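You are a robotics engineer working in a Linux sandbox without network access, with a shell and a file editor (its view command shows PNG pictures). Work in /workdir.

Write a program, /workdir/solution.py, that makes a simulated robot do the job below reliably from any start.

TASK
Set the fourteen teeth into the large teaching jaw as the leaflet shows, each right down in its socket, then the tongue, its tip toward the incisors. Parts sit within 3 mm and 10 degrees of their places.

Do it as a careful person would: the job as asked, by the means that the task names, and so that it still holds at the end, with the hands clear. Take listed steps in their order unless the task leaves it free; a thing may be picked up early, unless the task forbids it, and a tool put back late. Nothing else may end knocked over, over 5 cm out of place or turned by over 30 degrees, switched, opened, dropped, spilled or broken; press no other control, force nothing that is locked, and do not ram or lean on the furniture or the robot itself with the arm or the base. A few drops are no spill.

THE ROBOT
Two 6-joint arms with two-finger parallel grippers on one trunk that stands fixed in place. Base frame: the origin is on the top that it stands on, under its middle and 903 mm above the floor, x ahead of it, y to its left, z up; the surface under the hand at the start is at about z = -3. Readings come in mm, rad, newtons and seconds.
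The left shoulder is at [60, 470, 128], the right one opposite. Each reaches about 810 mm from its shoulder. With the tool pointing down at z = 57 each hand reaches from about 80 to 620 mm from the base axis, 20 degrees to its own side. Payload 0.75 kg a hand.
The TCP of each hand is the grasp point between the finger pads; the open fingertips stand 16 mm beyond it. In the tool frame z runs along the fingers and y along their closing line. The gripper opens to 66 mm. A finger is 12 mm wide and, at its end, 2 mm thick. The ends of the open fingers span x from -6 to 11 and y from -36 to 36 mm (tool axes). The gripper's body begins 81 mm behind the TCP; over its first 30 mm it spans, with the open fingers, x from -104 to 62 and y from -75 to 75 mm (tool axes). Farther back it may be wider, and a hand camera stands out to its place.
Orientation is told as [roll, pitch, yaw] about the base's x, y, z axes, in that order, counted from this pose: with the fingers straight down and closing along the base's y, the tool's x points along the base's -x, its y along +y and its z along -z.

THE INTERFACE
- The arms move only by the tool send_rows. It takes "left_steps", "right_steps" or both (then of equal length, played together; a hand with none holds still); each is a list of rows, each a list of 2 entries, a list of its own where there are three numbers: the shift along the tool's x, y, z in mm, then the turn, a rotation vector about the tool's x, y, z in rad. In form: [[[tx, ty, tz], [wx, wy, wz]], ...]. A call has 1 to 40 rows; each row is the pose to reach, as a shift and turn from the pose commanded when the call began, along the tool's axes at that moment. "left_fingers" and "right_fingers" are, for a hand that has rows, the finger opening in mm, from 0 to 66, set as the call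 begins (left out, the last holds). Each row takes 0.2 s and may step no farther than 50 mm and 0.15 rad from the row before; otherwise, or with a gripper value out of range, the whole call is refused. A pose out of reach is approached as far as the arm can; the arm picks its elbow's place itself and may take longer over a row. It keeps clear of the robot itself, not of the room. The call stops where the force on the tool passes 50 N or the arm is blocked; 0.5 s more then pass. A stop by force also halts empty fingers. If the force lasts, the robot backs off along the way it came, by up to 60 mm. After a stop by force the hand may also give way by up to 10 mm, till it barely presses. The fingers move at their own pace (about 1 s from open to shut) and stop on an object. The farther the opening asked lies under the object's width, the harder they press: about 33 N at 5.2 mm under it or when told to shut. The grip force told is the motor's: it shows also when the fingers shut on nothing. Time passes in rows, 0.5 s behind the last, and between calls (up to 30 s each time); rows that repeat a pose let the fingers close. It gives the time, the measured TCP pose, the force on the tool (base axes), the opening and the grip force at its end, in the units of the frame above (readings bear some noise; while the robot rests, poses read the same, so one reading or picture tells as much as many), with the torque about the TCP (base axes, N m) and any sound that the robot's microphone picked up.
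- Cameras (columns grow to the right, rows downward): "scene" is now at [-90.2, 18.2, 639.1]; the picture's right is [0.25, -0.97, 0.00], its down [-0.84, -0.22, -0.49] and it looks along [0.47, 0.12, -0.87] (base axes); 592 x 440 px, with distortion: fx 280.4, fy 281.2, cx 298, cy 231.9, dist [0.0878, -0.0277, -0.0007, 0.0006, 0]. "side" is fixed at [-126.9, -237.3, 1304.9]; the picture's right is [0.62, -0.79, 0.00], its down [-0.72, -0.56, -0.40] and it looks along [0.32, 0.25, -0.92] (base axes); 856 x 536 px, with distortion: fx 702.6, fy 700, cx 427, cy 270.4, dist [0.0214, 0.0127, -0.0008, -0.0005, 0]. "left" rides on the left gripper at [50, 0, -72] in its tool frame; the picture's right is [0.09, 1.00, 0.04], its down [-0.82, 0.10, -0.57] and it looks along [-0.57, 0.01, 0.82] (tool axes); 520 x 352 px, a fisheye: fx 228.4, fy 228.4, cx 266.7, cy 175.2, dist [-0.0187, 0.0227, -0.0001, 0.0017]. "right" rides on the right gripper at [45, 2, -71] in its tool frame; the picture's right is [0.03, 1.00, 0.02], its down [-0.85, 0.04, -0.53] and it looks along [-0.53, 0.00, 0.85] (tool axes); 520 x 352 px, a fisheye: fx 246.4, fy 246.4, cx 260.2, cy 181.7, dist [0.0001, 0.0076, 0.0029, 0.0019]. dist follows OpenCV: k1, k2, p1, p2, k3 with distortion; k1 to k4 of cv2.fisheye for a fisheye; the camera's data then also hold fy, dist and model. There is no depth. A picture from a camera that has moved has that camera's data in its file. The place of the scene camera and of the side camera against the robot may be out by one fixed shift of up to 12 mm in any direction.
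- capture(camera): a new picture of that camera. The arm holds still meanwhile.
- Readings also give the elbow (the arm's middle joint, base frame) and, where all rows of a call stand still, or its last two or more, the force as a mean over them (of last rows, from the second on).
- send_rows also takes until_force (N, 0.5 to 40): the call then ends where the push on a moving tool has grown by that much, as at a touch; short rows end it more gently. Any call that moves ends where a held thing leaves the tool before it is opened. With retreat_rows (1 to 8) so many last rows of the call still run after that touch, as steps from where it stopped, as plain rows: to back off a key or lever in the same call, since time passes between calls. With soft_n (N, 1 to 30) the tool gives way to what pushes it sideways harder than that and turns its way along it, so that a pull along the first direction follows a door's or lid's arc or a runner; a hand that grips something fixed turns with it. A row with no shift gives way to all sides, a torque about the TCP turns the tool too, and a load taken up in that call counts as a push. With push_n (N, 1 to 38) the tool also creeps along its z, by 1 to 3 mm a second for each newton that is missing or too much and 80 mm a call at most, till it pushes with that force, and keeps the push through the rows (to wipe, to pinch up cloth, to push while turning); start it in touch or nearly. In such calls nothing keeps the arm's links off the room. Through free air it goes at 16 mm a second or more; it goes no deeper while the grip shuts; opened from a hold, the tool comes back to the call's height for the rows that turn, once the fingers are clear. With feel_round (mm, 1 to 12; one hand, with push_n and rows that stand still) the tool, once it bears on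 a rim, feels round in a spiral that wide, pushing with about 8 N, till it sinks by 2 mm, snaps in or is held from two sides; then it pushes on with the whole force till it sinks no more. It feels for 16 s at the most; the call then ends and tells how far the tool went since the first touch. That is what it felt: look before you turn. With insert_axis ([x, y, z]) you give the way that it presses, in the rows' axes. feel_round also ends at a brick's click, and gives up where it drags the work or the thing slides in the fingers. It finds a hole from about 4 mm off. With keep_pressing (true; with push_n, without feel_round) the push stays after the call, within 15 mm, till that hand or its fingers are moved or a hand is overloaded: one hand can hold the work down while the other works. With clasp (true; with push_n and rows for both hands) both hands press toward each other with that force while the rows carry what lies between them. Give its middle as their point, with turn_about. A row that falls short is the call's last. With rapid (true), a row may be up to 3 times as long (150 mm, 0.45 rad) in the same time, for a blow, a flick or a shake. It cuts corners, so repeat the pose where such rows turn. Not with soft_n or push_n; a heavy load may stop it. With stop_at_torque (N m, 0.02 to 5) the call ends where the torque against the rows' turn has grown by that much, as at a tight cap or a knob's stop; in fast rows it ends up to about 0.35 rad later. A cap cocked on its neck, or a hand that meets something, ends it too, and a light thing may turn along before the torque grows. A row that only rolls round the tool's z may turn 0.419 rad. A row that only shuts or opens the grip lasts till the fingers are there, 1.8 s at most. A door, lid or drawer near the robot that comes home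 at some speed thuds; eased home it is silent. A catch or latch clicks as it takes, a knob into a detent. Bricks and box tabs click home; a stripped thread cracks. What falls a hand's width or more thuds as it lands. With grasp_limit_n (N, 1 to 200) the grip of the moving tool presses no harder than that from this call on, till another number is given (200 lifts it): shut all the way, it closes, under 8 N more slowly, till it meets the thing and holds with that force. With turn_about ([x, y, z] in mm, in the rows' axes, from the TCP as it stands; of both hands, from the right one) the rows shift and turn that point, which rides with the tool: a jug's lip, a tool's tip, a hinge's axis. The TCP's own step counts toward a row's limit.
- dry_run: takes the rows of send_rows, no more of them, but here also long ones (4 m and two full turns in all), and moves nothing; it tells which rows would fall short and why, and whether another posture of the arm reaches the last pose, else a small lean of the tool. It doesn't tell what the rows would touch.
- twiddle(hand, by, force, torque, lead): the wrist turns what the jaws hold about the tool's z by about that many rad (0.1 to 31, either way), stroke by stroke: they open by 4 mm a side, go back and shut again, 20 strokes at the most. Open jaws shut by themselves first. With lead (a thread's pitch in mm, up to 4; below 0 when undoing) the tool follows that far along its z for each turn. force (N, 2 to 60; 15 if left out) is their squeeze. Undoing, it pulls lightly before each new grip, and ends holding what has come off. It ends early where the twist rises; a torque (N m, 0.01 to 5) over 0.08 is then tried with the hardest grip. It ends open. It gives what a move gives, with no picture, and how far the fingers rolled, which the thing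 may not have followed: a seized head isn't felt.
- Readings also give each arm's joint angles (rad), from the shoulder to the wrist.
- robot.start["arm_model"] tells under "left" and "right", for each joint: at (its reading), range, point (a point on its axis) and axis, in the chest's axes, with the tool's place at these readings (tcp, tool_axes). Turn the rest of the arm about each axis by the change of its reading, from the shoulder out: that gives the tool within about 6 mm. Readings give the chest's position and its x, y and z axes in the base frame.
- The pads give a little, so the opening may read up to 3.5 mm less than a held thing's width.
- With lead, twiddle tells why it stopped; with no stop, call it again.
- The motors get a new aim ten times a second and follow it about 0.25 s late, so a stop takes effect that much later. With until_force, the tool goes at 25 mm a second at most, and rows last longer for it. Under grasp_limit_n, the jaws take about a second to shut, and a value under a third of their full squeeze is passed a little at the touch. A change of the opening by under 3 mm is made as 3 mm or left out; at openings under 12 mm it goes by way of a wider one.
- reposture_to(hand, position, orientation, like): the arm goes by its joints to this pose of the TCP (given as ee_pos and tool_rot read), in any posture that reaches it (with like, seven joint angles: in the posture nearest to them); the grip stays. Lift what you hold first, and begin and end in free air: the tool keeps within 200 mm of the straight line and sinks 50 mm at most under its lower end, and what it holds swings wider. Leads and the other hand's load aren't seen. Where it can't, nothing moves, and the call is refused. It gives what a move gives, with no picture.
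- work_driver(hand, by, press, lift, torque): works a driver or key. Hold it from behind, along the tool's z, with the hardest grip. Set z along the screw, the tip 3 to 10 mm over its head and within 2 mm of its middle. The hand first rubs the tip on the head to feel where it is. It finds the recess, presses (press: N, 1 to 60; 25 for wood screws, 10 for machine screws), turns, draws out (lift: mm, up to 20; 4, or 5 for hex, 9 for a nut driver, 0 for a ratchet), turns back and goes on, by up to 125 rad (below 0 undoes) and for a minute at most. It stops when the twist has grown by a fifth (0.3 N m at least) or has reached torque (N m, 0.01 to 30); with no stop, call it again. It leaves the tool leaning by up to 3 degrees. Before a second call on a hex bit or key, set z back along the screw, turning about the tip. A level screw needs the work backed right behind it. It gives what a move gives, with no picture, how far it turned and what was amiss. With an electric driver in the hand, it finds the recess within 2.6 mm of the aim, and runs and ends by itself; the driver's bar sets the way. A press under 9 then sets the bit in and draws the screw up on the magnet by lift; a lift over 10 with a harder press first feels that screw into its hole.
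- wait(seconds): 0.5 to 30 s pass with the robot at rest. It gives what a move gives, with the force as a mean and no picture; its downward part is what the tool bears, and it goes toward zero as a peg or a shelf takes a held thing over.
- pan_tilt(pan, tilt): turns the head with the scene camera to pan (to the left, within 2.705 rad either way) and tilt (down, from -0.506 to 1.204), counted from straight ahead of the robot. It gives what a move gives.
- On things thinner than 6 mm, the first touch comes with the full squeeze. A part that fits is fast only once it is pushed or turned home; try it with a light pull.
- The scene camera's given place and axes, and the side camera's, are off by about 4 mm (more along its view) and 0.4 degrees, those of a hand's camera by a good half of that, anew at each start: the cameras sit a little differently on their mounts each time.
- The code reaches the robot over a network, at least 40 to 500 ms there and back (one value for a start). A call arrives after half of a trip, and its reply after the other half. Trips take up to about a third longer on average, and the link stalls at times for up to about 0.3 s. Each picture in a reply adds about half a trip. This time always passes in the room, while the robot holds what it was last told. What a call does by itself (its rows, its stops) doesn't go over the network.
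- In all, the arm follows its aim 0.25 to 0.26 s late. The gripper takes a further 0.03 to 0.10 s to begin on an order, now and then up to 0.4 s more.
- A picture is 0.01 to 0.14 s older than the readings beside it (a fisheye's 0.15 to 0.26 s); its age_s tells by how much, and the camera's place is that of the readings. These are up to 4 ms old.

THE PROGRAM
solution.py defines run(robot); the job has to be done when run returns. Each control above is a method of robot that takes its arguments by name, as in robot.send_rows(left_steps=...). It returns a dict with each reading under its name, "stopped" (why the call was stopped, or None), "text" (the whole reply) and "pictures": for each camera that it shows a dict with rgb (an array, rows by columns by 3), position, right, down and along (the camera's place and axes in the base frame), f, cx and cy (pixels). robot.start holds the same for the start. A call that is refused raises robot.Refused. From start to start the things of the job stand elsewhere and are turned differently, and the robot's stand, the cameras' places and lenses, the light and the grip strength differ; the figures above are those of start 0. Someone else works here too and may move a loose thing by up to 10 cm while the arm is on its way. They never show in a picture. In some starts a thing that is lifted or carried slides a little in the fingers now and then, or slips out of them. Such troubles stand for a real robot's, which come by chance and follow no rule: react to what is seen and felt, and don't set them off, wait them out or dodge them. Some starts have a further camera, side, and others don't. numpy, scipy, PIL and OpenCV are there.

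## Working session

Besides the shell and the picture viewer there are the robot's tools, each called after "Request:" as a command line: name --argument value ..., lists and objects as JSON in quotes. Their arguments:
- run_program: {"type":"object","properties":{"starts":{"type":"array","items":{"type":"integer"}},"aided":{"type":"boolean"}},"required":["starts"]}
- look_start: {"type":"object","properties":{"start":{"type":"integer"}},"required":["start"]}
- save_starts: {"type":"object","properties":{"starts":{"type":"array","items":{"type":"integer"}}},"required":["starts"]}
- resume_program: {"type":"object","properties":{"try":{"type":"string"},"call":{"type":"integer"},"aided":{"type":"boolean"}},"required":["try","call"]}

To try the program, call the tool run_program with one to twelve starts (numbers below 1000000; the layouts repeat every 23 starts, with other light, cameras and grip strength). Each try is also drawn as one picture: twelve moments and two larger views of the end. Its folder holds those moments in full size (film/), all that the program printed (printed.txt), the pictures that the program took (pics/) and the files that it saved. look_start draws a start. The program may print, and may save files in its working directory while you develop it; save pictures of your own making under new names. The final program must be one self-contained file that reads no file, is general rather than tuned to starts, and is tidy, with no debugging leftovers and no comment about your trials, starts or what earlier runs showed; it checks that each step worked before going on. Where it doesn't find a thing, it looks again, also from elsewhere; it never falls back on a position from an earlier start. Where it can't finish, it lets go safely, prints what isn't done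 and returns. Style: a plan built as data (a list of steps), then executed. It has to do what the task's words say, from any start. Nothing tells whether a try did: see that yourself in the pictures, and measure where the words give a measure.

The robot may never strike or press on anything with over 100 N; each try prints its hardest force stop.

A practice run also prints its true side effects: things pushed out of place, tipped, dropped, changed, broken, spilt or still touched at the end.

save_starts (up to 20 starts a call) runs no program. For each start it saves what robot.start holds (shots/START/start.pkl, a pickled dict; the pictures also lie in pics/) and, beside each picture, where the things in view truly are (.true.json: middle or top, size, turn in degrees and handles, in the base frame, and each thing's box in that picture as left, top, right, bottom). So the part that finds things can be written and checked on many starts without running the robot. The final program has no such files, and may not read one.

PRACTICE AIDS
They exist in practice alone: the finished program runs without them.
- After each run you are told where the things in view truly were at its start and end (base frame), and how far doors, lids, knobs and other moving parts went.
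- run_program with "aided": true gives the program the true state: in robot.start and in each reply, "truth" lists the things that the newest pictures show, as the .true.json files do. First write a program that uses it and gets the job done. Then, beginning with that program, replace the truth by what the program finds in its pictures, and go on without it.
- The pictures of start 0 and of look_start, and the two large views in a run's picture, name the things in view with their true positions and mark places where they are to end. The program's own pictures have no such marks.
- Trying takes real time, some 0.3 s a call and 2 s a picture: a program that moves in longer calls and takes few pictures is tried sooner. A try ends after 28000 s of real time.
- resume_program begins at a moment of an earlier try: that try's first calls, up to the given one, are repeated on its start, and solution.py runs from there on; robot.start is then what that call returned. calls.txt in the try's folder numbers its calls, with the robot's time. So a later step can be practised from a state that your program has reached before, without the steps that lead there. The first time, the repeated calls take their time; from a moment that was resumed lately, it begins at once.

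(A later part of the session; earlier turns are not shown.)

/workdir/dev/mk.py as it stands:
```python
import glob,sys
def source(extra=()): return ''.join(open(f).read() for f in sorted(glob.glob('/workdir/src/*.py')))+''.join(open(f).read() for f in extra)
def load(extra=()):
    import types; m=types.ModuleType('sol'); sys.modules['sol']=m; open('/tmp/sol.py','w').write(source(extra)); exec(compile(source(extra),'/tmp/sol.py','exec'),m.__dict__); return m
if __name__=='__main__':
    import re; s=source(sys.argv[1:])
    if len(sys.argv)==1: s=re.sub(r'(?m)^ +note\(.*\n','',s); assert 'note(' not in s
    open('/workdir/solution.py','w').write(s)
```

```bash
cd /workdir && cat src/g_motion.py src/d_gripper.py; ls runs/018_*/snap*; cat dev/hh.py; cat dev/snap.py; ps aux | grep python | head
```

```text
# --------------------------------------------------------------------- obstacles and arms

def raise_to_hull(heights, points):
    """Raises a map of heights to the top of the points' convex hull."""
    low = np.floor(points[:, :2].min(0) - GRID_ORIGIN).astype(int).clip(0)
    high = np.ceil(points[:, :2].max(0) - GRID_ORIGIN).astype(int).clip(0) + 1
    window = heights[low[1]:high[1], low[0]:high[0]]
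    cells = np.stack(np.indices(window.shape)[::-1], -1) + low + GRID_ORIGIN
    planes = ConvexHull(points).equations
    level = -(cells @ planes[:, :2].T + planes[:, 3]) / (planes[:, 2] + 1e-9)
    top, bottom = level[..., planes[:, 2] >= 0].min(-1), level[..., planes[:, 2] < 0].max(-1)
    np.maximum(window, np.where(top >= bottom, top, TABLE_Z), out=window, casting="unsafe")


class Obstacles:
    """A map of the heights of all that stands on the table, to keep a hand clear of it."""

    STEPS = np.array([0, 1, 2, 3, 5, 8, 12, 18])

    def __init__(self, heights, parts=()):
        self.heights = heights.copy()
        for part in parts:
            for piece in PIECES[part.kind]:
                raise_to_hull(self.heights, carry(part.pose, piece))
        discs = (cv2.getStructuringElement(cv2.MORPH_ELLIPSE, (2 * r + 1,) * 2) for r in self.STEPS)
        self.ceilings = np.stack([cv2.dilate(self.heights, disc) + np.float32(r)
                                  for r, disc in zip(self.STEPS, discs)], -1)

    def clearance(self, points):
        """The least room round the points, in steps up to 18 mm; -1 if one is inside something."""
        free = (points[..., 2:] > on_grid(self.ceilings, points)).reshape(-1, len(self.STEPS))
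        return np.r_[-1, self.STEPS][free.all(0).sum()]


def way_out(tool):
    """The way up that keeps a part between the open fingers."""
    return unit(UP - tool[:3, 1] * tool[2, 1])


class Arm:
    """Moves one hand to poses of the kit's frame, making up for sag and friction."""

    SAG = np.array([0, 22, 10, 8, 8, 0]) / 1000
    DRAG = np.array([3.8, -5, 8, 2, 1.5, 5.5]) / 1000
    LOAD_DRAG = np.array([0, 22, 0, 3.5, 4, 0]) / 1000
    PARKED = np.array([0.1, -0.55, 1.85, 0, 1.65, 0])

    def __init__(self, robot, hand):
        self.robot, self.hand, self.reply = robot, hand, robot.start
        self.calibration = None
        self.aim = read_pose(self.reply, hand)  # the pose last commanded
        self.aim_known = False
        self.sense = np.zeros(6)  # the way that each joint turned last
        self.learned_lag = np.zeros((2, 6))
        self.bias = np.eye(4)  # what the last picture added to the calibration
        self.load = None  # the part that it holds
        self.in_hand = np.eye(4)  # that part's pose in the tool frame

    @property
    def q(self):
        return joints_for(self.hand, read_pose(self.reply, self.hand))

    @property
    def opening(self):
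        return self.reply[self.hand + "_width"]

    @property
    def tool(self):
        return self.bias @ self.calibration.tool(self.hand, self.q)

    def joints(self, tool):
        return self.calibration.joints(self.hand, inverse(self.bias) @ tool)

    def lag(self, q):
        load = gravity_load(q)
        backward, onward = self.learned_lag
        drag = self.DRAG + self.LOAD_DRAG * abs(load) + (backward - onward) / 2
        return self.SAG * load + (backward + onward) / 2 - self.sense * drag

    def send(self, aims, fingers=None, **options):
        """Plays commanded poses; False if the robot stopped on the way."""
        poses = [self.aim]
        for aim in aims:
            step = twist_between(poses[-1], aim)
            rows = int(max(np.linalg.norm(step[:3]) / 48, np.linalg.norm(step[3:]) / LEVER / 0.145)) + 1
            poses += [blend(poses[-1], aim, (k + 1) / rows) for k in range(rows)]
        if fingers is not None:
            options[self.hand + "_fingers"] = float(np.clip(fingers, 0, OPEN))
        for first in range(1, len(poses), 40):
            batch = poses[first:first + 40]
            steps = [twist_between(self.aim, pose) for pose in batch]
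            options[self.hand + "_steps"] = [[s[:3].tolist(), (s[3:] / LEVER).tolist()] for s in steps]
            self.reply = self.robot.send_rows(**options)
            self.aim = batch[-1]
            if self.reply["stopped"] or abs(self.q - joints_for(self.hand, self.aim)).max() > 0.16:
                self.aim, self.aim_known = forward(self.hand, self.q - self.lag(self.q)), False
                return False
        return True

    def follow(self, path, fingers=None, in_air=True):
        """Takes the joints through a path, one row for each entry."""
        start = anchor = self.q
        aims = []
        for q in path:
            moves = abs(q - anchor) > 0.002
            self.sense, anchor = np.where(moves, np.sign(q - anchor), self.sense), np.where(moves, q, anchor)
            aims.append(forward(self.hand, q - self.lag(q)))
        done = self.send(aims, fingers)
        if done and in_air:
            miss = np.clip(self.q - path[-1], -0.012, 0.012) * (abs(path[-1] - start) > 0.003)
            self.learned_lag[(self.sense > 0) * 1, np.arange(6)] += 0.2 * miss
        return done

    def anchor(self):
        """In free air, makes the commanded pose known again."""
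        if not self.aim_known:
            aim = forward(self.hand, self.q - self.lag(self.q))
            angles = Rotation.from_matrix(aim[:3, :3] @ TOOL_DOWN).as_euler("xyz")
            try:
                self.reply = self.robot.reposture_to(
                    hand=self.hand, position=aim[:3, 3].tolist(), orientation=angles.tolist(),
                    like=self.reply[self.hand + "_joint angles"])
            except self.robot.Refused:
                return
            self.aim, self.aim_known = aim, True

    def sweep(self, waypoints):
        """A path from here through joint waypoints, easing in and out."""
        knots = np.array([self.q, *waypoints])
        rows = np.r_[0, np.cumsum(np.linalg.norm(np.diff(knots, axis=0) * [15, 15, 11, 6, 8, 7], axis=1))]
        at = rows[-1] * (1 - np.cos(np.linspace(0, np.pi, int(rows[-1] * 1.2) + 3)[1:])) / 2
        return np.stack([np.interp(at, rows, column) for column in knots.T], 1)

    def glide(self, goal, pace=10.0, in_air=True):
        """Moves the tool in a straight line, at about pace mm a row."""
        start = self.tool
        rows = int(np.linalg.norm(twist_between(start, goal)) / pace) + 1
        path = [self.joints(blend(start, goal, (k + 1) / rows)) for k in range(rows)]
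        return self.follow(path + path[-1:], in_air=in_air)

    def settle(self, goal, tolerance, point=FINGERTIP):
        """Corrects the tool's pose till a point of it is close to the goal's; False if it stays far off."""
        def miss():
            return np.linalg.norm((carry(self.tool, point) - carry(goal, point)) / tolerance)

        for _ in range(7):
            if miss() <= 1 or not self.glide(goal):
                break
        return miss() < 2.3

    def set_fingers(self, opening, **options):
        """Moving fingers shake the joints loose, so first the arm stops pulling against their friction."""
        self.sense = np.zeros(6)
        self.send([forward(self.hand, self.q - self.lag(self.q))])
        return self.send([self.aim] * 4, opening, **options)

    def back_out(self, height=40):
        self.glide(shifted(self.tool, way_out(self.tool) * height), 8)

    def still_holds(self):
        if self.load and self.reply.get("stopped"):
            self.reply = self.robot.wait(seconds=1.5)
        if self.opening < 2.5:
            self.load = None
        return self.load is not None

    def tool_for(self, pose, height=0.0):
        """The tool's pose that has the held part so high over this pose."""
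        return shifted(pose, UP * height) @ inverse(self.in_hand)


# ------------------------------------------------------------------------- the gripper

OPEN = 66.0
FINGERTIP = np.array([3.7, 0, 15.6])
PAD = np.array([3.0, 0, 11])  # where the fingers pinch
# sections of a finger: z, both ends in x, and both faces in y counted from half the opening
FINGER = np.array([[15.6, -1.2, 8.6, -0.1, 1.9], [-20, -14.1, 15.7, 3.5, 17.3],
                   [-42, -22, 20, 5.7, 24.5], [-50, -25, 27, 6.3, 26.5],
                   [-62, -27, 27, 6.5, 27.5], [-82, -22, 19, 6.5, 28]])
# boxes of rail, hand camera, the bracket opposite and wrist: x, y and z ranges
BODY = [((-34, 32), (-76, 76), (-115, -81)), ((32, 66), (-20, 20), (-95, -66)),
        ((-95, -34), (-24, 24), (-135, -88)), ((-118, -95), (-24, 24), (-135, -92)),
        ((-35, 35), (-35, 35), (-215, -115))]


def finger_section(z, opening, side):
    low, high, inner, outer = (np.interp(-z, -FINGER[:, 0], column) for column in FINGER.T[1:])
    inner, outer = side * (opening / 2 + inner), side * (opening / 2 + outer)
    return np.array([[low, inner, z], [high, inner, z], [high, outer, z], [low, outer, z]])


def along_outline(corners, count):
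    share = (np.arange(count) / count)[:, None, None]
    return (corners + (np.roll(corners, -1, 0) - corners) * share).reshape(-1, 3)


def box_surface(ranges, spacing=14):
    axes = [np.linspace(low, high, int((high - low) / spacing) + 2) for low, high in ranges]
    points = np.array(list(product(*axes)))
    return points[(points[:, :, None] == np.array(ranges)).any((1, 2))]


SHUT_FINGERS = np.vstack([along_outline(finger_section(z, 0.3, side), 3) for side in (1, -1)
                          for z in (15.6, 12, 8, 4, 0, -5, -11, -18, -26, -36, -48, -62)])
BODY_POINTS = np.vstack([box_surface(ranges) for ranges in BODY])


def finger_points(opening):
    return SHUT_FINGERS + np.sign(SHUT_FINGERS[:, 1:2]) * Y_AXIS * opening / 2


def mask_hand(view, tool, opening, boxes=()):
    """Strikes from a view what the fingers and these boxes of a tool in its camera's frame hide."""
    covered = np.zeros(view.free.shape, np.uint8)
    hulls = [box_surface(ranges) for ranges in boxes]
    for side in (1, -1):
        rings = [along_outline(finger_section(z, opening, side), 4) for z in np.r_[15.6, -2, FINGER[1:, 0]]]
        hulls += [np.vstack(pair) for pair in zip(rings, rings[1:])]
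    for points in hulls:
        fill_hull(covered, view.lens(carry(tool, points)), 1)
    rows, cols = np.indices(covered.shape)
    covered[np.hypot(cols - view.centre[0], rows - view.centre[1]) > 245] = 1
    covered[:2], covered[-2:] = 1, 1
    view.free &= cv2.dilate(covered, cv2.getStructuringElement(cv2.MORPH_ELLIPSE, (5, 5))) == 0


def finger_edges(view, opening):
    """The straight outlines of the fingers' ends, as seen_edges gives the kit's."""
    points, tangents, inside = [], [], []
    for side in (1, -1):
        tip, root = finger_section(15.6, opening, side), finger_section(-20, opening, side)
        for a, b, count in ((tip[0], root[0], 30), (tip[2], root[2], 24), (tip[0], tip[1], 4)):
            points += list(a + (b - a) * np.linspace(0.15, 0.85, count)[:, None])
            tangents += [unit(b - a)] * count
            inside += [0.7 * tip.mean(0) + 0.3 * root.mean(0)] * count
    points, pixels = np.array(points), view.project(np.array(points))
    normals = unit(view.project(points + np.array(tangents) / 3) - pixels)[:, ::-1] * [1, -1]
    normals *= np.sign(((pixels - view.project(np.array(inside))) * normals).sum(1))[:, None]
    return points, pixels, normals, np.tile(DARK, (len(points), 1))


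def measure_mount(reply, picture, hand):
    """A hand camera's pose in the tool frame, from where it sees the fingers."""
    view = View(picture)
    given = view.pose = inverse(read_pose(reply, hand)) @ view.pose
    information, share = align(view, lambda: finger_edges(view, reply[hand + "_width"]),
                               (12, 8, 5, 3, 2, 2), np.diag(Calibration.MOUNT_SPREAD ** -2) / 10)
    return (view.pose, information) if share > 0.55 else (given, np.zeros((6, 6)))


import sys,pickle,time; sys.path.insert(0,'dev')
import mk; S=mk.load(['dev/log.py']); from sol import *
from mont import mont
HT=dict(incisor=57,canine=68,premolar=58,molar=52.5,tongue=45)
def recs(d):
    R=pickle.load(open(d+'/recs.pkl','rb'))
    for x in R:
        if x['neutral'] is not None and x['held']: paint(x['view'],x['neutral'])
    return R
def zoom(v,centre,size=(130,130),z=4,dots=()):
    o=np.round(centre).astype(int)-np.array(size)//2
    im=cv2.warpAffine(v.rgb[...,::-1],np.array([[z,0,-z*o[0]],[0,z,-z*o[1]]],float),(size[0]*z,size[1]*z),flags=cv2.INTER_CUBIC)
    for u,c in dots:
        for q in u: cv2.circle(im,tuple(np.round((q-o)*z*16).astype(int)),16,c,-1,cv2.LINE_AA,4)
    return im
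def centre(p): return carry(p.pose,UP*HT[p.kind]/2)
def true_frame(R):
    """similarity from the true base frame to the kit frame, from the standing teeth"""
    x=R[-1]; val=x['values']; K=inverse(frame(rot(UP*val[3]),val[:3])); T=K/val[4]; T[3,3]=1
    pairs={}
    for x in R[16:]:
        for t in x['truth'] or []:
            k=t['name'].split()[-1]
            if k in TEETH and t['tilt']<3:
                for p in x['parts']:
                    if p.kind==k and np.linalg.norm(centre(p)-carry(T,t['centre']))<9 and p.pose[2,2]>.99: pairs[tuple(t['centre'])]=centre(p)
    A=np.array(list(pairs)); B=np.array(list(pairs.values())); ok=np.ones(len(A),bool)
    for _ in range(3):
        a,b=A[ok]-A[ok].mean(0),B[ok]-B[ok].mean(0); th=np.arctan2((a[:,0]*b[:,1]-a[:,1]*b[:,0]).sum(),(a[:,:2]*b[:,:2]).sum()); sc=np.sqrt((b[:,:2]**2).sum()/(a[:,:2]**2).sum()); Q=rot(UP*th)*sc; T=frame(Q,B[ok].mean(0)-Q@A[ok].mean(0))
        e=np.linalg.norm(carry(T,A)-B,axis=1); ok=e<1.8
    print('frame',len(A),ok.sum(),'rms %.2f'%np.sqrt((e[ok]**2).mean()),'scale %.4f %.4f'%(1/sc,val[4]),'offset',carry(inverse(T),[0,0,0])-val[:3])
    return T

def snap(d,k): return pickle.load(open(f'runs/{d}/snap{k}.pkl','rb'))
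"""snap.py run_dir call…: replays with the sources of that run and keeps the job at the first move/look from each call on"""
import sys,pickle,copy,types; sys.path.insert(0,'dev')
import mk; from fake import Replay
d=sys.argv[1]; want=sorted(map(int,sys.argv[2:]))
src=open('dev/sol_%s.py'%d.split('/')[1][:3]).read()
S=types.ModuleType('sol'); sys.modules['sol']=S; exec(compile(src,'sol','exec'),S.__dict__)
r=S.note.robot=Replay(d); S.note.f=open('/dev/null','w')
olook=S.Bench.look; views={}
def look(self,arm):
    v=olook(self,arm); views[r.k]=v
    if want and r.k>=want[0]:
        k=want.pop(0); rb=self.robot; self.robot=None
        for a in self.arms.values(): a.robot=None
        pickle.dump((self,{q:w for q,w in views.items() if q>r.k-45}),open(f'{d}/snap{k}.pkl','wb')); print('kept',k,r.k)
        self.robot=rb
        for a in self.arms.values(): a.robot=rb
        if not want: raise StopIteration('done')
    return v
S.Bench.look=look
try: S.main(r)
except (StopIteration,RuntimeError) as e: print(e)
agent     3792  0.0  0.0   3528  2404 ?        S    11:13   0:00 xargs -P2 -L1 python3 dev/snap.py
agent     3900  0.0  0.0   4320  2620 ?        S    11:13   0:00 grep pythonls: cannot access 'runs/018_*/snap*': No such file or directory
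```

Request:
run_program --starts '[26,30,36]'

```text
start 26: the program ran to its end; ended at 930 s after 490 calls; force stops 0; side effects: none; picture: runs/019_start26/film.png
truly, at the start (base frame, mm): large incisor middle [250.0, 69.0, 32.0], turned -43.0 degrees; large incisor middle [277.0, -261.0, 32.0], turned -84.0 degrees; large canine middle [269.0, 176.0, 38.0], turned -156.0 degrees; large premolar middle [207.0, -292.0, 25.0], turned 77.0 degrees; large premolar middle [467.0, -21.0, 33.0], turned 52.0 degrees; large molar middle [338.0, -300.0, 30.0], turned -85.0 degrees; large molar middle [208.0, 237.0, 22.0], turned 132.0 degrees; large incisor middle [306.0, -339.0, 36.0], turned 60.0 degrees; large incisor middle [363.0, 203.0, 32.0], turned -176.0 degrees; large canine middle [247.0, -258.0, 41.0], turned 63.0 degrees; large premolar middle [347.0, 231.0, 25.0], turned -148.0 degrees; large premolar middle [227.0, -340.0, 33.0], turned -6.0 degrees; large molar middle [442.0, 141.0, 30.0], turned -101.0 degrees; large molar middle [300.0, 94.0, 34.0], turned 80.0 degrees; model tongue middle [440.0, -298.0, 29.0], turned -88.0 degrees; large teaching jaw middle [346.0, -80.0, 33.0], turned -88.0 degrees
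truly, at the end (base frame, mm): large incisor middle [287.0, -55.0, 61.0], turned -114.0 degrees; large incisor middle [288.0, -109.0, 61.0], turned -63.0 degrees; large canine middle [298.0, -37.0, 59.0], turned -130.0 degrees; large premolar middle [315.0, -23.0, 58.0], turned 35.0 degrees; large premolar middle [339.0, -149.0, 58.0], turned -24.0 degrees; large molar middle [367.0, -157.0, 59.0], turned -11.0 degrees; large molar middle [395.0, 5.0, 59.0], turned 9.0 degrees; large incisor middle [283.0, -91.0, 61.0], turned 102.0 degrees; large incisor middle [282.0, -72.0, 61.0], turned -97.0 degrees; large canine middle [301.0, -125.0, 59.0], turned 139.0 degrees; large premolar middle [335.0, -11.0, 58.0], turned 26.0 degrees; large premolar middle [318.0, -139.0, 58.0], turned 150.0 degrees; large molar middle [362.0, -2.0, 59.0], turned 16.0 degrees; large molar middle [400.0, -162.0, 59.0], turned -2.0 degrees; model tongue middle [384.0, -79.0, 45.0], turned -178.0 degrees; rumpled scrub top middle [319.0, 401.0, 39.0], its own corners (two of the hem, then the upper outer ends) [[329.0, 307.0, -2.0], [299.0, 411.0, -4.0], [450.0, 324.0, 7.0], [261.0, 330.0, -4.0]], the middle of its top edge [348.0, 512.0, 0.0], 12% lying open

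start 30: the program ran to its end; ended at 1060 s after 530 calls; force stops 0; side effects: none; picture: runs/019_start30/film.png
truly, at the start (base frame, mm): large incisor middle [255.0, 118.0, 29.0], turned -30.0 degrees; large incisor middle [309.0, -243.0, 32.0], turned -175.0 degrees; large canine middle [316.0, 173.0, 37.0], turned 122.0 degrees; large premolar middle [231.0, -330.0, 29.0], turned -107.0 degrees; large premolar middle [339.0, 57.0, 29.0], turned 155.0 degrees; large molar middle [385.0, -270.0, 26.0], turned 98.0 degrees; large molar middle [488.0, 235.0, 19.0], turned 34.0 degrees; large incisor middle [279.0, -322.0, 29.0], turned 107.0 degrees; large incisor middle [357.0, 175.0, 29.0], turned -136.0 degrees; large canine middle [276.0, -240.0, 34.0], turned 9.0 degrees; large premolar middle [211.0, 158.0, 22.0], turned 161.0 degrees; large premolar middle [202.0, -120.0, 22.0], turned 49.0 degrees; large molar middle [458.0, 122.0, 26.0], turned -63.0 degrees; large molar middle [327.0, 121.0, 26.0], turned -161.0 degrees; model tongue middle [439.0, -286.0, 26.0], turned -90.0 degrees; large teaching jaw middle [354.0, -75.0, 30.0], turned -90.0 degrees
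truly, at the end (base frame, mm): large incisor middle [299.0, -100.0, 56.0], turned -66.0 degrees; large incisor middle [293.0, -84.0, 56.0], turned -82.0 degrees; large canine middle [310.0, -33.0, 55.0], turned 47.0 degrees; large premolar middle [327.0, -18.0, 54.0], turned -148.0 degrees; large premolar middle [346.0, -9.0, 54.0], turned -156.0 degrees; large molar middle [372.0, -149.0, 55.0], turned 166.0 degrees; large molar middle [372.0, 0.0, 55.0], turned 14.0 degrees; large incisor middle [294.0, -65.0, 56.0], turned 82.0 degrees; large incisor middle [299.0, -48.0, 56.0], turned -116.0 degrees; large canine middle [310.0, -116.0, 55.0], turned 131.0 degrees; large premolar middle [346.0, -141.0, 54.0], turned -26.0 degrees; large premolar middle [327.0, -130.0, 54.0], turned 146.0 degrees; large molar middle [405.0, 6.0, 55.0], turned 7.0 degrees; large molar middle [404.0, -156.0, 55.0], turned 173.0 degrees; model tongue middle [391.0, -74.0, 41.0], turned 180.0 degrees; rumpled scrub top middle [342.0, 407.0, 37.0], its own corners (two of the hem, then the upper outer ends) [[350.0, 313.0, -4.0], [323.0, 418.0, -5.0], [471.0, 326.0, 5.0], [282.0, 338.0, -6.0]], the middle of its top edge [375.0, 518.0, -2.0], 12% lying open

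start 36: the program ran to its end; ended at 1159 s after 488 calls; force stops 0; side effects: none; picture: runs/019_start36/film.png
truly, at the start (base frame, mm): large incisor middle [245.0, 93.0, 37.0], turned -177.0 degrees; large incisor middle [333.0, -244.0, 37.0], turned -85.0 degrees; large canine middle [303.0, 156.0, 40.0], turned -89.0 degrees; large premolar middle [226.0, -314.0, 27.0], turned 79.0 degrees; large premolar middle [358.0, 124.0, 35.0], turned 87.0 degrees; large molar middle [389.0, -239.0, 35.0], turned 5.0 degrees; large molar middle [229.0, -72.0, 32.0], turned -23.0 degrees; large incisor middle [322.0, -329.0, 34.0], turned 125.0 degrees; large incisor middle [343.0, 189.0, 34.0], turned 97.0 degrees; large canine middle [277.0, -249.0, 43.0], turned 67.0 degrees; large premolar middle [188.0, 176.0, 27.0], turned -57.0 degrees; large premolar middle [258.0, -369.0, 35.0], turned 83.0 degrees; large molar middle [433.0, 110.0, 36.0], turned 107.0 degrees; large molar middle [308.0, 99.0, 35.0], turned 102.0 degrees; model tongue middle [470.0, -276.0, 31.0], turned -85.0 degrees; large teaching jaw middle [363.0, -69.0, 35.0], turned -85.0 degrees
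truly, at the end (base frame, mm): large incisor middle [304.0, -48.0, 62.0], turned -110.0 degrees; large incisor middle [303.0, -83.0, 62.0], turned -75.0 degrees; large canine middle [314.0, -30.0, 61.0], turned 54.0 degrees; large premolar middle [330.0, -14.0, 60.0], turned 37.0 degrees; large premolar middle [349.0, -3.0, 60.0], turned -151.0 degrees; large molar middle [388.0, -144.0, 61.0], turned -9.0 degrees; large molar middle [421.0, -147.0, 61.0], turned 179.0 degrees; large incisor middle [301.0, -65.0, 62.0], turned -94.0 degrees; large incisor middle [309.0, -100.0, 62.0], turned 120.0 degrees; large canine middle [322.0, -116.0, 61.0], turned -37.0 degrees; large premolar middle [361.0, -137.0, 60.0], turned 161.0 degrees; large premolar middle [340.0, -128.0, 60.0], turned 150.0 degrees; large molar middle [407.0, 18.0, 61.0], turned -170.0 degrees; large molar middle [374.0, 9.0, 61.0], turned -162.0 degrees; model tongue middle [401.0, -65.0, 47.0], turned -175.0 degrees; rumpled scrub top middle [305.0, 410.0, 41.0], its own corners (two of the hem, then the upper outer ends) [[322.0, 317.0, 1.0], [286.0, 418.0, -1.0], [442.0, 342.0, 10.0], [252.0, 335.0, -1.0]], the middle of its top edge [327.0, 523.0, 3.0], 12% lying open
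```

```bash
cd /workdir; cat /tmp/snap.txt; ls runs/018_*/snap*; ps aux | grep snap.py | head -4; cat dev/log.py; cat dev/stress.py
```

```text
Could not yet set the incisors
kept 582 582
done
kept 151 151
Could not yet set the tongue
kept 603 603
done
kept 135 135
kept 140 140
kept 146 152
Could not yet set the molars
kept 586 586
done
kept 472 472
kept 496 496
kept 564 564
Could not yet set the incisors
kept 606 606
done
kept 161 161
kept 169 176
kept 240 241
Could not yet set the molars
kept 460 460
kept 688 688
done
Could not yet set the tongue
kept 596 596
done
Could not yet set the tongue
kept 659 659
done
Could not yet set the tongue
kept 608 608
done
Could not yet set the molars
kept 606 606
done
Could not yet set the tongue
kept 691 691
done
runs/018_start1/snap151.pkl
runs/018_start1/snap603.pkl
runs/018_start13/snap659.pkl
runs/018_start16/snap691.pkl
runs/018_start17/snap596.pkl
runs/018_start20/snap606.pkl
runs/018_start22/snap608.pkl
runs/018_start3/snap582.pkl
runs/018_start6/snap161.pkl
runs/018_start6/snap169.pkl
runs/018_start6/snap240.pkl
runs/018_start6/snap460.pkl
runs/018_start6/snap688.pkl
runs/018_start7/snap135.pkl
runs/018_start7/snap140.pkl
runs/018_start7/snap146.pkl
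runs/018_start7/snap586.pkl
runs/018_start9/snap472.pkl
runs/018_start9/snap496.pkl
runs/018_start9/snap564.pkl
runs/018_start9/snap606.pkl
agent     4010  0.0  0.0   4320  2684 ?        S    11:34   0:00 grep snap.py


# ======== development only
import pickle, time, traceback
np.set_printoptions(precision=1, suppress=True, linewidth=200)
class Logged:
    def __init__(s, robot):
        s.r=robot; s.start=robot.start; s.Refused=robot.Refused; s.k=0; s.t0=time.time()
        s.f=open('log.pkl','wb'); pickle.dump(('start',{},s.start),s.f)
    def __getattr__(s, name):
        def call(**kw):
            s.k+=1
            try: r=getattr(s.r,name)(**kw)
            except s.Refused as e:
                pickle.dump((name,kw,str(e)),s.f); s.f.flush(); note('REFUSED',name,str(e)); raise
            pickle.dump((name,kw,r),s.f); s.f.flush(); s.last=r
            if r.get('stopped'): note('STOPPED',name,r['stopped'])
            return r
        return call
def show(x):
    if isinstance(x,Part): return '%s(%.0f %.0f %.0f t%.0f m%.2f)'%(x.kind[:3],*x.middle,degrees_between(x.pose[:3,2],UP),x.match)
    if isinstance(x,np.ndarray) and x.shape==(4,4): return '[%.1f %.1f %.1f|%.0f %.0f %.0f]'%(*x[:3,3],*np.degrees(rotvec(x[:3,:3])))
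    if isinstance(x,(float,np.floating)): return '%.2f'%x
    return str(x)
def note(*a):
    print(note.robot.k if note.robot else '',*map(show,a),file=note.f,flush=True)
note.robot=None; note.f=None
main=run
def run(robot):
    robot=note.robot=Logged(robot); note.f=open('notes.txt','w')
    try: main(robot)
    except Exception: traceback.print_exc()
    print('real',round(time.time()-robot.t0),'cpu',round(time.process_time()))

# fault injection: drops parts at random moments of a carry
class Dropper(Logged):
    def __init__(s, robot):
        super().__init__(robot); s.rng=np.random.default_rng(int(abs(robot.start['left_ee_pos'][0])*10)+SEED); s.fuse=None; s.drops=0; s.tongue=0
    def send_rows(s, **kw):
        call=Logged.__getattr__(s,'send_rows'); h='left' if 'left_steps' in kw else 'right'; rows=kw[h+'_steps']
        if h+'_fingers' in kw:
            r=call(**kw)
            if 'grasp_limit_n' in kw:
                tongue=r[h+'_width']>40; s.tongue+=tongue
                hit=s.tongue==1 if tongue else s.drops<DROPS and s.rng.random()<0.3
                s.fuse,s.hand=(s.rng.integers(3,34) if hit else None),h
            elif s.fuse is not None and h==s.hand: s.fuse=None
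            return r
        if s.fuse is None or h!=s.hand: return call(**kw)
        if s.fuse>len(rows): s.fuse-=len(rows); return call(**kw)
        k=max(s.fuse,1); s.fuse=None; s.drops+=1; Z=[[0,0,0],[0,0,0]]
        r=s.r.send_rows(**{h+'_steps':rows[:k]}); P=[frame(rot(w),t) for t,w in rows]
        more=[twist_between(P[k-1],p) for p in P[k:k+3]]; more=[[t[:3].tolist(),(t[3:]/LEVER).tolist()] for t in more]+[Z]*(2*(not more))
        s.r.send_rows(**{h+'_steps':more,h+'_fingers':min(r[h+'_width']+10,66)}); r=s.r.send_rows(**{h+'_steps':[Z]*3,h+'_fingers':0})
        r['stopped']='injected drop'; s.k+=1; pickle.dump(('send_rows',kw,r),s.f); s.f.flush(); note('DROP at',np.array(r[h+'_ee_pos']))
        return r
SEED,DROPS=0,5
def run(robot):
    robot=note.robot=Dropper(robot); note.f=open('notes.txt','w')
    try: main(robot)
    except Exception: traceback.print_exc()
    print('real',round(time.time()-robot.t0),'cpu',round(time.process_time()))
```

```bash
cd /workdir && cat src/c_kit.py | head -150
```

```text
# ------------------------------------------------------------- the mat, holders and jaw

TABLE_Z, BASE_Z, RIM_Z, HOLDER_Z, POST_Z = -8.0, 14.7, 58.5, 18.0, 35.5
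HOLDER_FLOOR_Z = 3.0
MAT = rectangle(0, -6.5, 295.6, 127.6)
JAW_BASE = np.array([[41.5, -95], [83.5, -60.7], [110.3, -1.2], [110.4, 95], [-110.4, 95],
                     [-110.3, -1.2], [-83.5, -60.7], [-41.5, -95]])
POST = (0, 38.4, 13.9, 24.75)
GUM_OUTER = [(0, -77.4), (20, -74.8), (40, -66.7), (58, -53.8), (73.8, -34), (85.2, -12),
             (96.8, 16), (102.1, 46), (106.6, 74)]
GUM_INNER = [(0, -47.3), (11, -46.2), (22, -41.4), (32, -32.3), (47.1, -10), (52.5, 6),
             (56.8, 28), (60.8, 52), (63.3, 76)]
# kind, x, y, turn and half sizes of the mouth, in the leaflet's order
HALF_ARCH = [("molar", 81.65, 50.37, 1.45, 11.9, 10.6), ("molar", 75.64, 17.6, 1.33, 11.9, 10.7),
             ("premolar", 66.89, -8.83, 1.16, 7.7, 8.3), ("premolar", 56.55, -28.44, 0.99, 7.7, 8.4),
             ("canine", 42.42, -45.41, 0.73, 7.6, 7.7),
             ("incisor", 26.1, -56.58, 0.44, 6.1, 6.5), ("incisor", 8.97, -61.72, 0.15, 6.1, 6.5)]
SOCKETS = [(kind, side * x, y, side * turn, a, b)
           for kind, x, y, turn, a, b in HALF_ARCH for side in (1, -1)]
HOLDER_HALF = {"incisor": (11.35, 12), "canine": (12.65, 13.2), "premolar": (12.85, 13.85),
               "molar": (16.8, 16.3), "tongue": (25.45, 14.1)}
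HOLDERS = [(kind, x, y) for x, rows, kinds in (
    (-170.2, (-101.1, -38.9, 23.3, 85.4), ("incisor", "molar", "premolar", "molar")),
    (-250.5, (-101.1, -38.9, 23.3, 85.4), ("premolar", "canine", "incisor", "molar")),
    (170.2, (-101.1, -45.6, 9.9), ("canine", "incisor", "molar")),
    (250.5, (-101.1, -45.6, 9.9), ("premolar", "incisor", "premolar")),
    (212.4, (86.3,), ("tongue",))) for y, kind in zip(rows, kinds)]
# how the colour falls when an edge is crossed outward
DARK, CYAN, LIGHT, RED, HOLLOW = np.array([[-0.33, -0.33, -0.33], [0, 0.5, 0.5], [0.6, 0.4, 0],
                                           [1, -1, 0], [-1, 0, 0]])
GRID_ORIGIN, GRID_SHAPE = np.array([-540, -440]), (800, 1080)


def arch(half, count):
    """Points and tangents of a curve that is mirrored about the jaw's middle."""
    knots = np.vstack([np.array(half[:0:-1]) * [-1, 1], half])
    curve = CubicSpline(np.arange(len(knots)), knots)
    at = np.linspace(0.15, len(knots) - 1.15, count)
    return curve(at), unit(curve(at, 1))


def block_edges(corners, bottom, top, spacing, contrast):
    """Rows of point, tangent, the normals of both faces and contrast along a prism's edges."""
    sides = np.roll(corners, -1, 0) - corners
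    for corner, side, last in zip(corners, sides, np.roll(sides, 1, 0)):
        tangent = np.r_[unit(side), 0]
        normal = np.cross(tangent, UP)
        count = max(3, round(np.linalg.norm(side) / spacing))
        for share in 0.07 + 0.86 * (np.arange(count) + 0.5) / count:
            yield np.r_[corner + side * share, top, tangent, normal, UP, contrast]
            yield np.r_[corner + side * share, bottom, tangent, normal, -UP, contrast]
        if top - bottom > 15:
            behind = np.cross(np.r_[unit(last), 0], UP)
            yield np.r_[corner, (bottom + top) / 2, UP, normal, behind, contrast]


def mat_edges():
    yield from block_edges(MAT, TABLE_Z - 1, 0, 11, DARK)
    for kind, x, y in HOLDERS:
        yield from block_edges(rectangle(x, y, *HOLDER_HALF[kind]), 0, HOLDER_Z, 8, CYAN)


def jaw_edges():
    yield from block_edges(JAW_BASE, 0, BASE_Z, 9, LIGHT)
    yield from block_edges(rectangle(*POST), BASE_Z, POST_Z, 8, RED)
    for half, sign in ((GUM_OUTER, 1), (GUM_INNER, -1)):
        for point, (tx, ty) in zip(*arch(half, 48)):
            yield np.r_[point, BASE_Z, tx, ty, 0, sign * ty, -sign * tx, 0.12, -UP, RED]
    for _, x, y, turn, a, b in SOCKETS:
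        rim = np.c_[superellipse(a, b, 2.74, 24), np.zeros(24)] @ rot(UP * turn).T + [x, y, RIM_Z]
        for point, tangent in zip(rim[1::2], unit(np.roll(rim[::2], -1, 0) - rim[::2])):
            lean = 0.1 * np.cross(tangent, UP)
            yield np.r_[point, tangent, UP + lean, lean - UP, HOLLOW]


MAT_EDGES, JAW_EDGES = np.array(list(mat_edges())), np.array(list(jaw_edges()))


class Kit:
    """The mat with its holders and the loose jaw on it, as edges and as a grid of heights."""

    def __init__(self):
        self.jaw_known = True
        self.place_jaw(np.eye(4))

    @property
    def edges(self):
        return np.vstack([MAT_EDGES, self.jaw_edges]) if self.jaw_known else MAT_EDGES

    def place_jaw(self, pose):
        self.jaw = pose
        points, *directions, contrasts = np.split(JAW_EDGES, 5, 1)
        self.jaw_edges = np.hstack([carry(pose, points), *(d @ pose[:3, :3].T for d in directions), contrasts])
        outer, inner = arch(GUM_OUTER, 40)[0], arch(GUM_INNER, 40)[0]
        jaw = [(JAW_BASE, BASE_Z), (rectangle(*POST), POST_Z)]
        jaw += [(np.vstack([outer + (inner - outer) * inset, (inner + (outer - inner) * inset)[::-1]]), z)
                for inset, z in ((0, 30), (0.05, 45), (0.11, 53), (0.17, RIM_Z))]
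        layers = [(MAT, 0)] + [(rectangle(x, y, *HOLDER_HALF[kind]), HOLDER_Z) for kind, x, y in HOLDERS]
        layers += [(corners @ pose[:2, :2].T + pose[:2, 3], z) for corners, z in jaw]
        self.heights = np.full(GRID_SHAPE, TABLE_Z, np.float32)
        for corners, z in layers:
            cv2.fillPoly(self.heights, [np.round((corners - GRID_ORIGIN) * 16).astype(np.int32)], z, shift=4)
        self.cores = cv2.erode(self.heights, np.ones((3, 3)))


def on_grid(grid, points):
    cell = np.rint(points[..., :2] - GRID_ORIGIN).astype(int)
    return grid[cell[..., 1].clip(0, grid.shape[0] - 1), cell[..., 0].clip(0, grid.shape[1] - 1)]


def clear_sight(view, points, step=3.0):
    """Which points the kit doesn't hide from a view."""
    path = points[:, None] + unit(view.eye - points)[:, None] * np.arange(step, 110, step)[:, None]
    return (on_grid(view.kit.cores, path) < path[..., 2] + 0.5).all(1)


def seen_edges(view, edges, free):
    """Those of the edges that are in plain sight: points, pixels, outward normals and contrasts."""
    points, tangents, face_a, face_b, contrasts = np.split(edges, 5, 1)
    sight = unit(view.eye - points)
    a, b = (sight * face_a).sum(1), (sight * face_b).sum(1)
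    pixels = view.project(points)
    seen = (a * b < 0) & (np.maximum(a, b) > 0.08) & view.pick(free, pixels)
    seen[seen] = clear_sight(view, points[seen])
    points, pixels = points[seen], pixels[seen]
    normals = unit(view.project(points + tangents[seen] / 2) - pixels)[:, ::-1] * [1, -1]
    outward = view.project(points + (face_a + face_b)[seen] / 2) - pixels
    return points, pixels, normals * np.sign((outward * normals).sum(1))[:, None], contrasts[seen]


def edge_misses(view, seen, reach):
    """By how many pixels the picture shows each of the seen edges aside, and how surely."""
    _, pixels, normals, contrasts = seen
    if not len(pixels):
        return np.zeros((2, 0))
    offsets, colour, drop = view.profiles(pixels, normals, reach)
    misses, strength = strongest_edges(offsets, (drop * contrasts[:, None]).sum(-1), reach)
    return misses, ramp(strength / (colour.mean((1, 2)) + 40), 0.015, 0.055)


def edge_scorer(view, seen, blur):
    """Some of the seen edge points, and a function that rates sets of pixels as their images."""
    points, _, normals, contrasts = (column[::len(seen[0]) // 250 + 1] for column in seen)
    image = cv2.GaussianBlur(np.log(view.rgb + np.float32(40)), (0, 0), blur)
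    gradient = np.stack([cv2.Sobel(image, -1, 1, 0), cv2.Sobel(image, -1, 0, 1)], -1) / 8
    kinds, kind_of = np.unique(contrasts, axis=0, return_inverse=True)
    gradient = np.einsum("hwcd,kc->khwd", gradient, kinds)
    gradient *= view.free[..., None] / (np.linalg.norm(gradient, axis=-1, keepdims=True) + 0.02)

    def score(pixels):
```

```bash
cd /workdir && export OMP_NUM_THREADS=1 && grep -n "stock\|==\|DROP\|FAILED" runs/018_start3/notes.txt | cut -c1-620 | head -60
```

```text
1:41 stock 16 15 ton(212 85 30 t3 m0.71) mol(214 -13 41 t1 m0.73) pre(-302 10 37 t1 m0.79) mol(-312 -125 33 t1 m0.77) mol(-170 -39 44 t0 m0.75) pre(202 -140 37 t0 m0.72) mol(-213 100 40 t1 m0.64) pre(249 -122 45 t1 m0.73) can(-251 -68 52 t0 m0.73) pre(-54 120 45 t1 m0.67) inc(-148 -88 44 t0 m0.76) can(170 -101 56 t0 m0.68) inc(-275 25 44 t0 m0.75) can(173 -71 46 t1 m0.62) inc(251 -46 47 t1 m0.63)
2:41 == mol(214 -13 41 t1 m0.73) right y tilt 10.00 to seat [75.6 17.6 28.7|0 0 76] 2.62
6:51 DROP at [ 354.5 -261.3  144.5]
8:53 FAILED
23:63 stock 4 15 ton(212 86 30 t2 m0.71) pre(-302 10 37 t1 m0.79) mol(-312 -125 33 t1 m0.77) mol(-170 -39 44 t0 m0.75) pre(202 -141 37 t1 m0.72) mol(-213 100 40 t1 m0.64) pre(249 -122 45 t1 m0.73) can(-251 -68 52 t0 m0.73) pre(-54 119 45 t0 m0.67) inc(-148 -88 44 t0 m0.76) can(170 -101 56 t0 m0.68) inc(-275 25 44 t0 m0.75) can(174 -71 45 t1 m0.62) inc(250 -46 47 t1 m0.63) mol(208 -53 15 t76 m0.70)
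24:63 == mol(-170 -39 44 t0 m0.75) left y tilt 20.00 to seat [-75.6 17.6 28.7|0 0 104] 3.12
28:73 DROP at [345.2  24.1 169.9]
30:75 FAILED
45:86 stock 4 15 ton(212 86 30 t2 m0.71) pre(-303 10 37 t1 m0.79) mol(-312 -125 33 t1 m0.77) pre(202 -141 37 t1 m0.72) mol(-212 101 40 t1 m0.64) pre(249 -122 45 t1 m0.73) can(-252 -67 52 t0 m0.73) pre(-55 120 45 t1 m0.67) inc(-148 -88 44 t0 m0.76) can(170 -101 56 t0 m0.68) inc(-275 26 44 t1 m0.75) can(174 -71 45 t1 m0.62) inc(250 -46 47 t1 m0.63) mol(208 -53 15 t76 m0.70) mol(-122 -14 40 t1 m0.69)
46:86 == mol(-122 -14 40 t1 m0.69) left y tilt 10.00 to seat [-75.6 17.6 28.7|0 0 104] 3.20
50:97 DROP at [359.7  -2.7 123.7]
52:99 FAILED
67:110 stock 4 15 ton(212 86 30 t2 m0.71) pre(-303 10 38 t2 m0.79) mol(-312 -125 33 t1 m0.77) pre(202 -141 37 t1 m0.72) mol(-213 100 40 t1 m0.64) pre(249 -122 45 t1 m0.73) can(-251 -67 52 t0 m0.73) pre(-55 120 45 t1 m0.67) inc(-148 -88 44 t1 m0.76) can(170 -101 56 t0 m0.68) inc(-275 26 44 t1 m0.75) can(174 -71 45 t1 m0.62) inc(250 -46 47 t1 m0.63) mol(208 -53 15 t76 m0.70) mol(-76 17 69 t0 m0.00)
68:110 == mol(-213 100 40 t1 m0.64) left y tilt 20.00 to seat [-81.7 50.4 28.7|0 0 -83] 3.04
78:137 == mol(-312 -125 33 t1 m0.77) left x tilt 50.00 to seat [75.6 17.6 28.7|-0 -0 -104] 6.30
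82:146 DROP at [234.8 -14.4 142.1]
84:148 FAILED
99:159 stock 4 15 ton(212 86 30 t2 m0.71) pre(-303 10 38 t2 m0.79) pre(202 -141 37 t1 m0.72) mol(-81 51 69 t2 m0.55) pre(249 -122 45 t1 m0.73) can(-251 -67 52 t1 m0.73) pre(-55 121 45 t2 m0.67) inc(-148 -88 44 t1 m0.76) can(169 -101 56 t0 m0.68) inc(-275 26 44 t1 m0.75) can(174 -72 45 t1 m0.62) inc(250 -46 47 t1 m0.63) mol(209 -53 15 t76 m0.70) mol(-75 17 69 t0 m0.00) mol(-117 -131 14 t65 m0.71)
100:159 == mol(-117 -131 14 t65 m0.71) right x tilt 50.00 to seat [81.7 50.4 28.7|-0 -0 -97] 6.09
112:190 == mol(209 -53 15 t76 m0.70) right rough tilt 105.00 to table [60.5 -160.9 -2.5|76 -1 0] 7.53
116:201 DROP at [ 147.2 -152.4   60.4]
118:203 FAILED
133:213 stock 4 15 ton(212 86 30 t2 m0.71) pre(-303 10 38 t2 m0.79) pre(202 -140 37 t1 m0.72) mol(-81 51 69 t2 m0.55) pre(249 -121 45 t1 m0.73) can(-251 -67 52 t1 m0.73) pre(-55 121 45 t2 m0.67) inc(-148 -88 44 t1 m0.76) can(170 -100 56 t0 m0.68) inc(-275 26 44 t1 m0.75) can(174 -72 45 t1 m0.62) inc(250 -46 47 t1 m0.63) mol(-75 17 69 t0 m0.00) mol(82 50 69 t1 m0.59) mol(60 -198 5 t78 m0.72)
134:213 == mol(60 -198 5 t78 m0.72) right x tilt 50.00 to holder [170.2 9.9 3.0|-0 -0 -90] 12.00
145:247 == mol(169 10 43 t1 m0.60) right y tilt -0.00 to seat [75.6 17.6 28.7|-0 -0 -104] 2.99
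155:274 == pre(249 -121 45 t1 m0.73) right y tilt 10.00 to seat [56.5 -28.4 25.2|-0 -0 -123] 2.79
165:298 == pre(202 -140 37 t1 m0.72) right y tilt 10.00 to seat [-56.5 -28.4 25.2|0 0 123] 2.81
175:322 == pre(-55 121 45 t2 m0.67) right y tilt 20.00 to seat [-66.9 -8.8 25.2|0 0 -66] 3.18
185:349 == pre(-303 10 38 t2 m0.79) left x tilt 10.00 to holder [-250.5 -101.1 3.0|0 0 180] 11.54
196:379 == pre(-250 -101 49 t0 m0.92) right y tilt 30.00 to seat [66.9 -8.8 25.2|0 0 66] 5.42
206:412 == can(-251 -67 52 t1 m0.73) left y tilt 10.00 to seat [-42.4 -45.4 20.8|0 0 -42] 4.29
216:436 == can(170 -100 56 t0 m0.68) right y tilt -10.00 to seat [42.4 -45.4 20.8|-0 -0 -138] 4.94
226:464 == inc(250 -46 47 t1 m0.63) right x tilt 10.00 to seat [9.0 -61.7 27.7|0 0 9] 3.02
236:488 == inc(-148 -88 44 t1 m0.76) right y tilt 10.00 to seat [26.1 -56.6 27.7|-0 -0 -155] 3.77
246:512 == inc(-275 26 44 t1 m0.75) left y tilt -10.00 to seat [-9.0 -61.7 27.7|0 0 171] 3.78
271:554 stock 6 15 ton(213 86 30 t2 m0.71) pre(67 -8 70 t2 m0.52) pre(-57 -29 70 t3 m0.83) mol(-82 50 69 t2 m0.55) pre(56 -28 70 t2 m0.82) can(-42 -46 73 t2 m0.93) pre(-67 -9 70 t2 m0.68) inc(26 -57 72 t1 m0.83) can(42 -45 74 t2 m0.78) inc(-9 -62 72 t1 m0.91) can(174 -71 45 t1 m0.62) inc(9 -62 72 t1 m0.60) mol(-76 17 69 t1 m0.00) mol(82 51 69 t1 m0.59) mol(75 18 69 t1 m0.85)
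287:568 stock 6 15 ton(213 86 30 t2 m0.71) pre(67 -8 70 t2 m0.52) pre(-57 -29 70 t3 m0.83) mol(-82 50 69 t2 m0.55) pre(56 -28 70 t2 m0.82) can(-42 -46 73 t2 m0.93) pre(-67 -9 70 t2 m0.68) inc(26 -57 72 t1 m0.83) can(42 -45 74 t2 m0.78) inc(-9 -62 72 t0 m0.91) can(174 -71 45 t0 m0.62) inc(9 -62 72 t1 m0.60) mol(-76 17 69 t0 m0.00) mol(82 50 69 t1 m0.59) mol(75 18 69 t1 m0.85)
303:582 stock 6 15 ton(213 86 30 t2 m0.71) pre(67 -8 70 t2 m0.52) pre(-56 -29 70 t2 m0.83) mol(-82 50 69 t2 m0.55) pre(56 -28 70 t2 m0.82) can(-42 -46 74 t1 m0.93) pre(-67 -9 70 t2 m0.68) inc(26 -56 72 t2 m0.83) can(42 -45 74 t2 m0.78) inc(-9 -62 72 t0 m0.91) can(174 -71 45 t1 m0.62) inc(9 -62 72 t1 m0.60) mol(-76 17 69 t0 m0.00) mol(82 50 69 t2 m0.59) mol(75 18 69 t1 m0.85)
```

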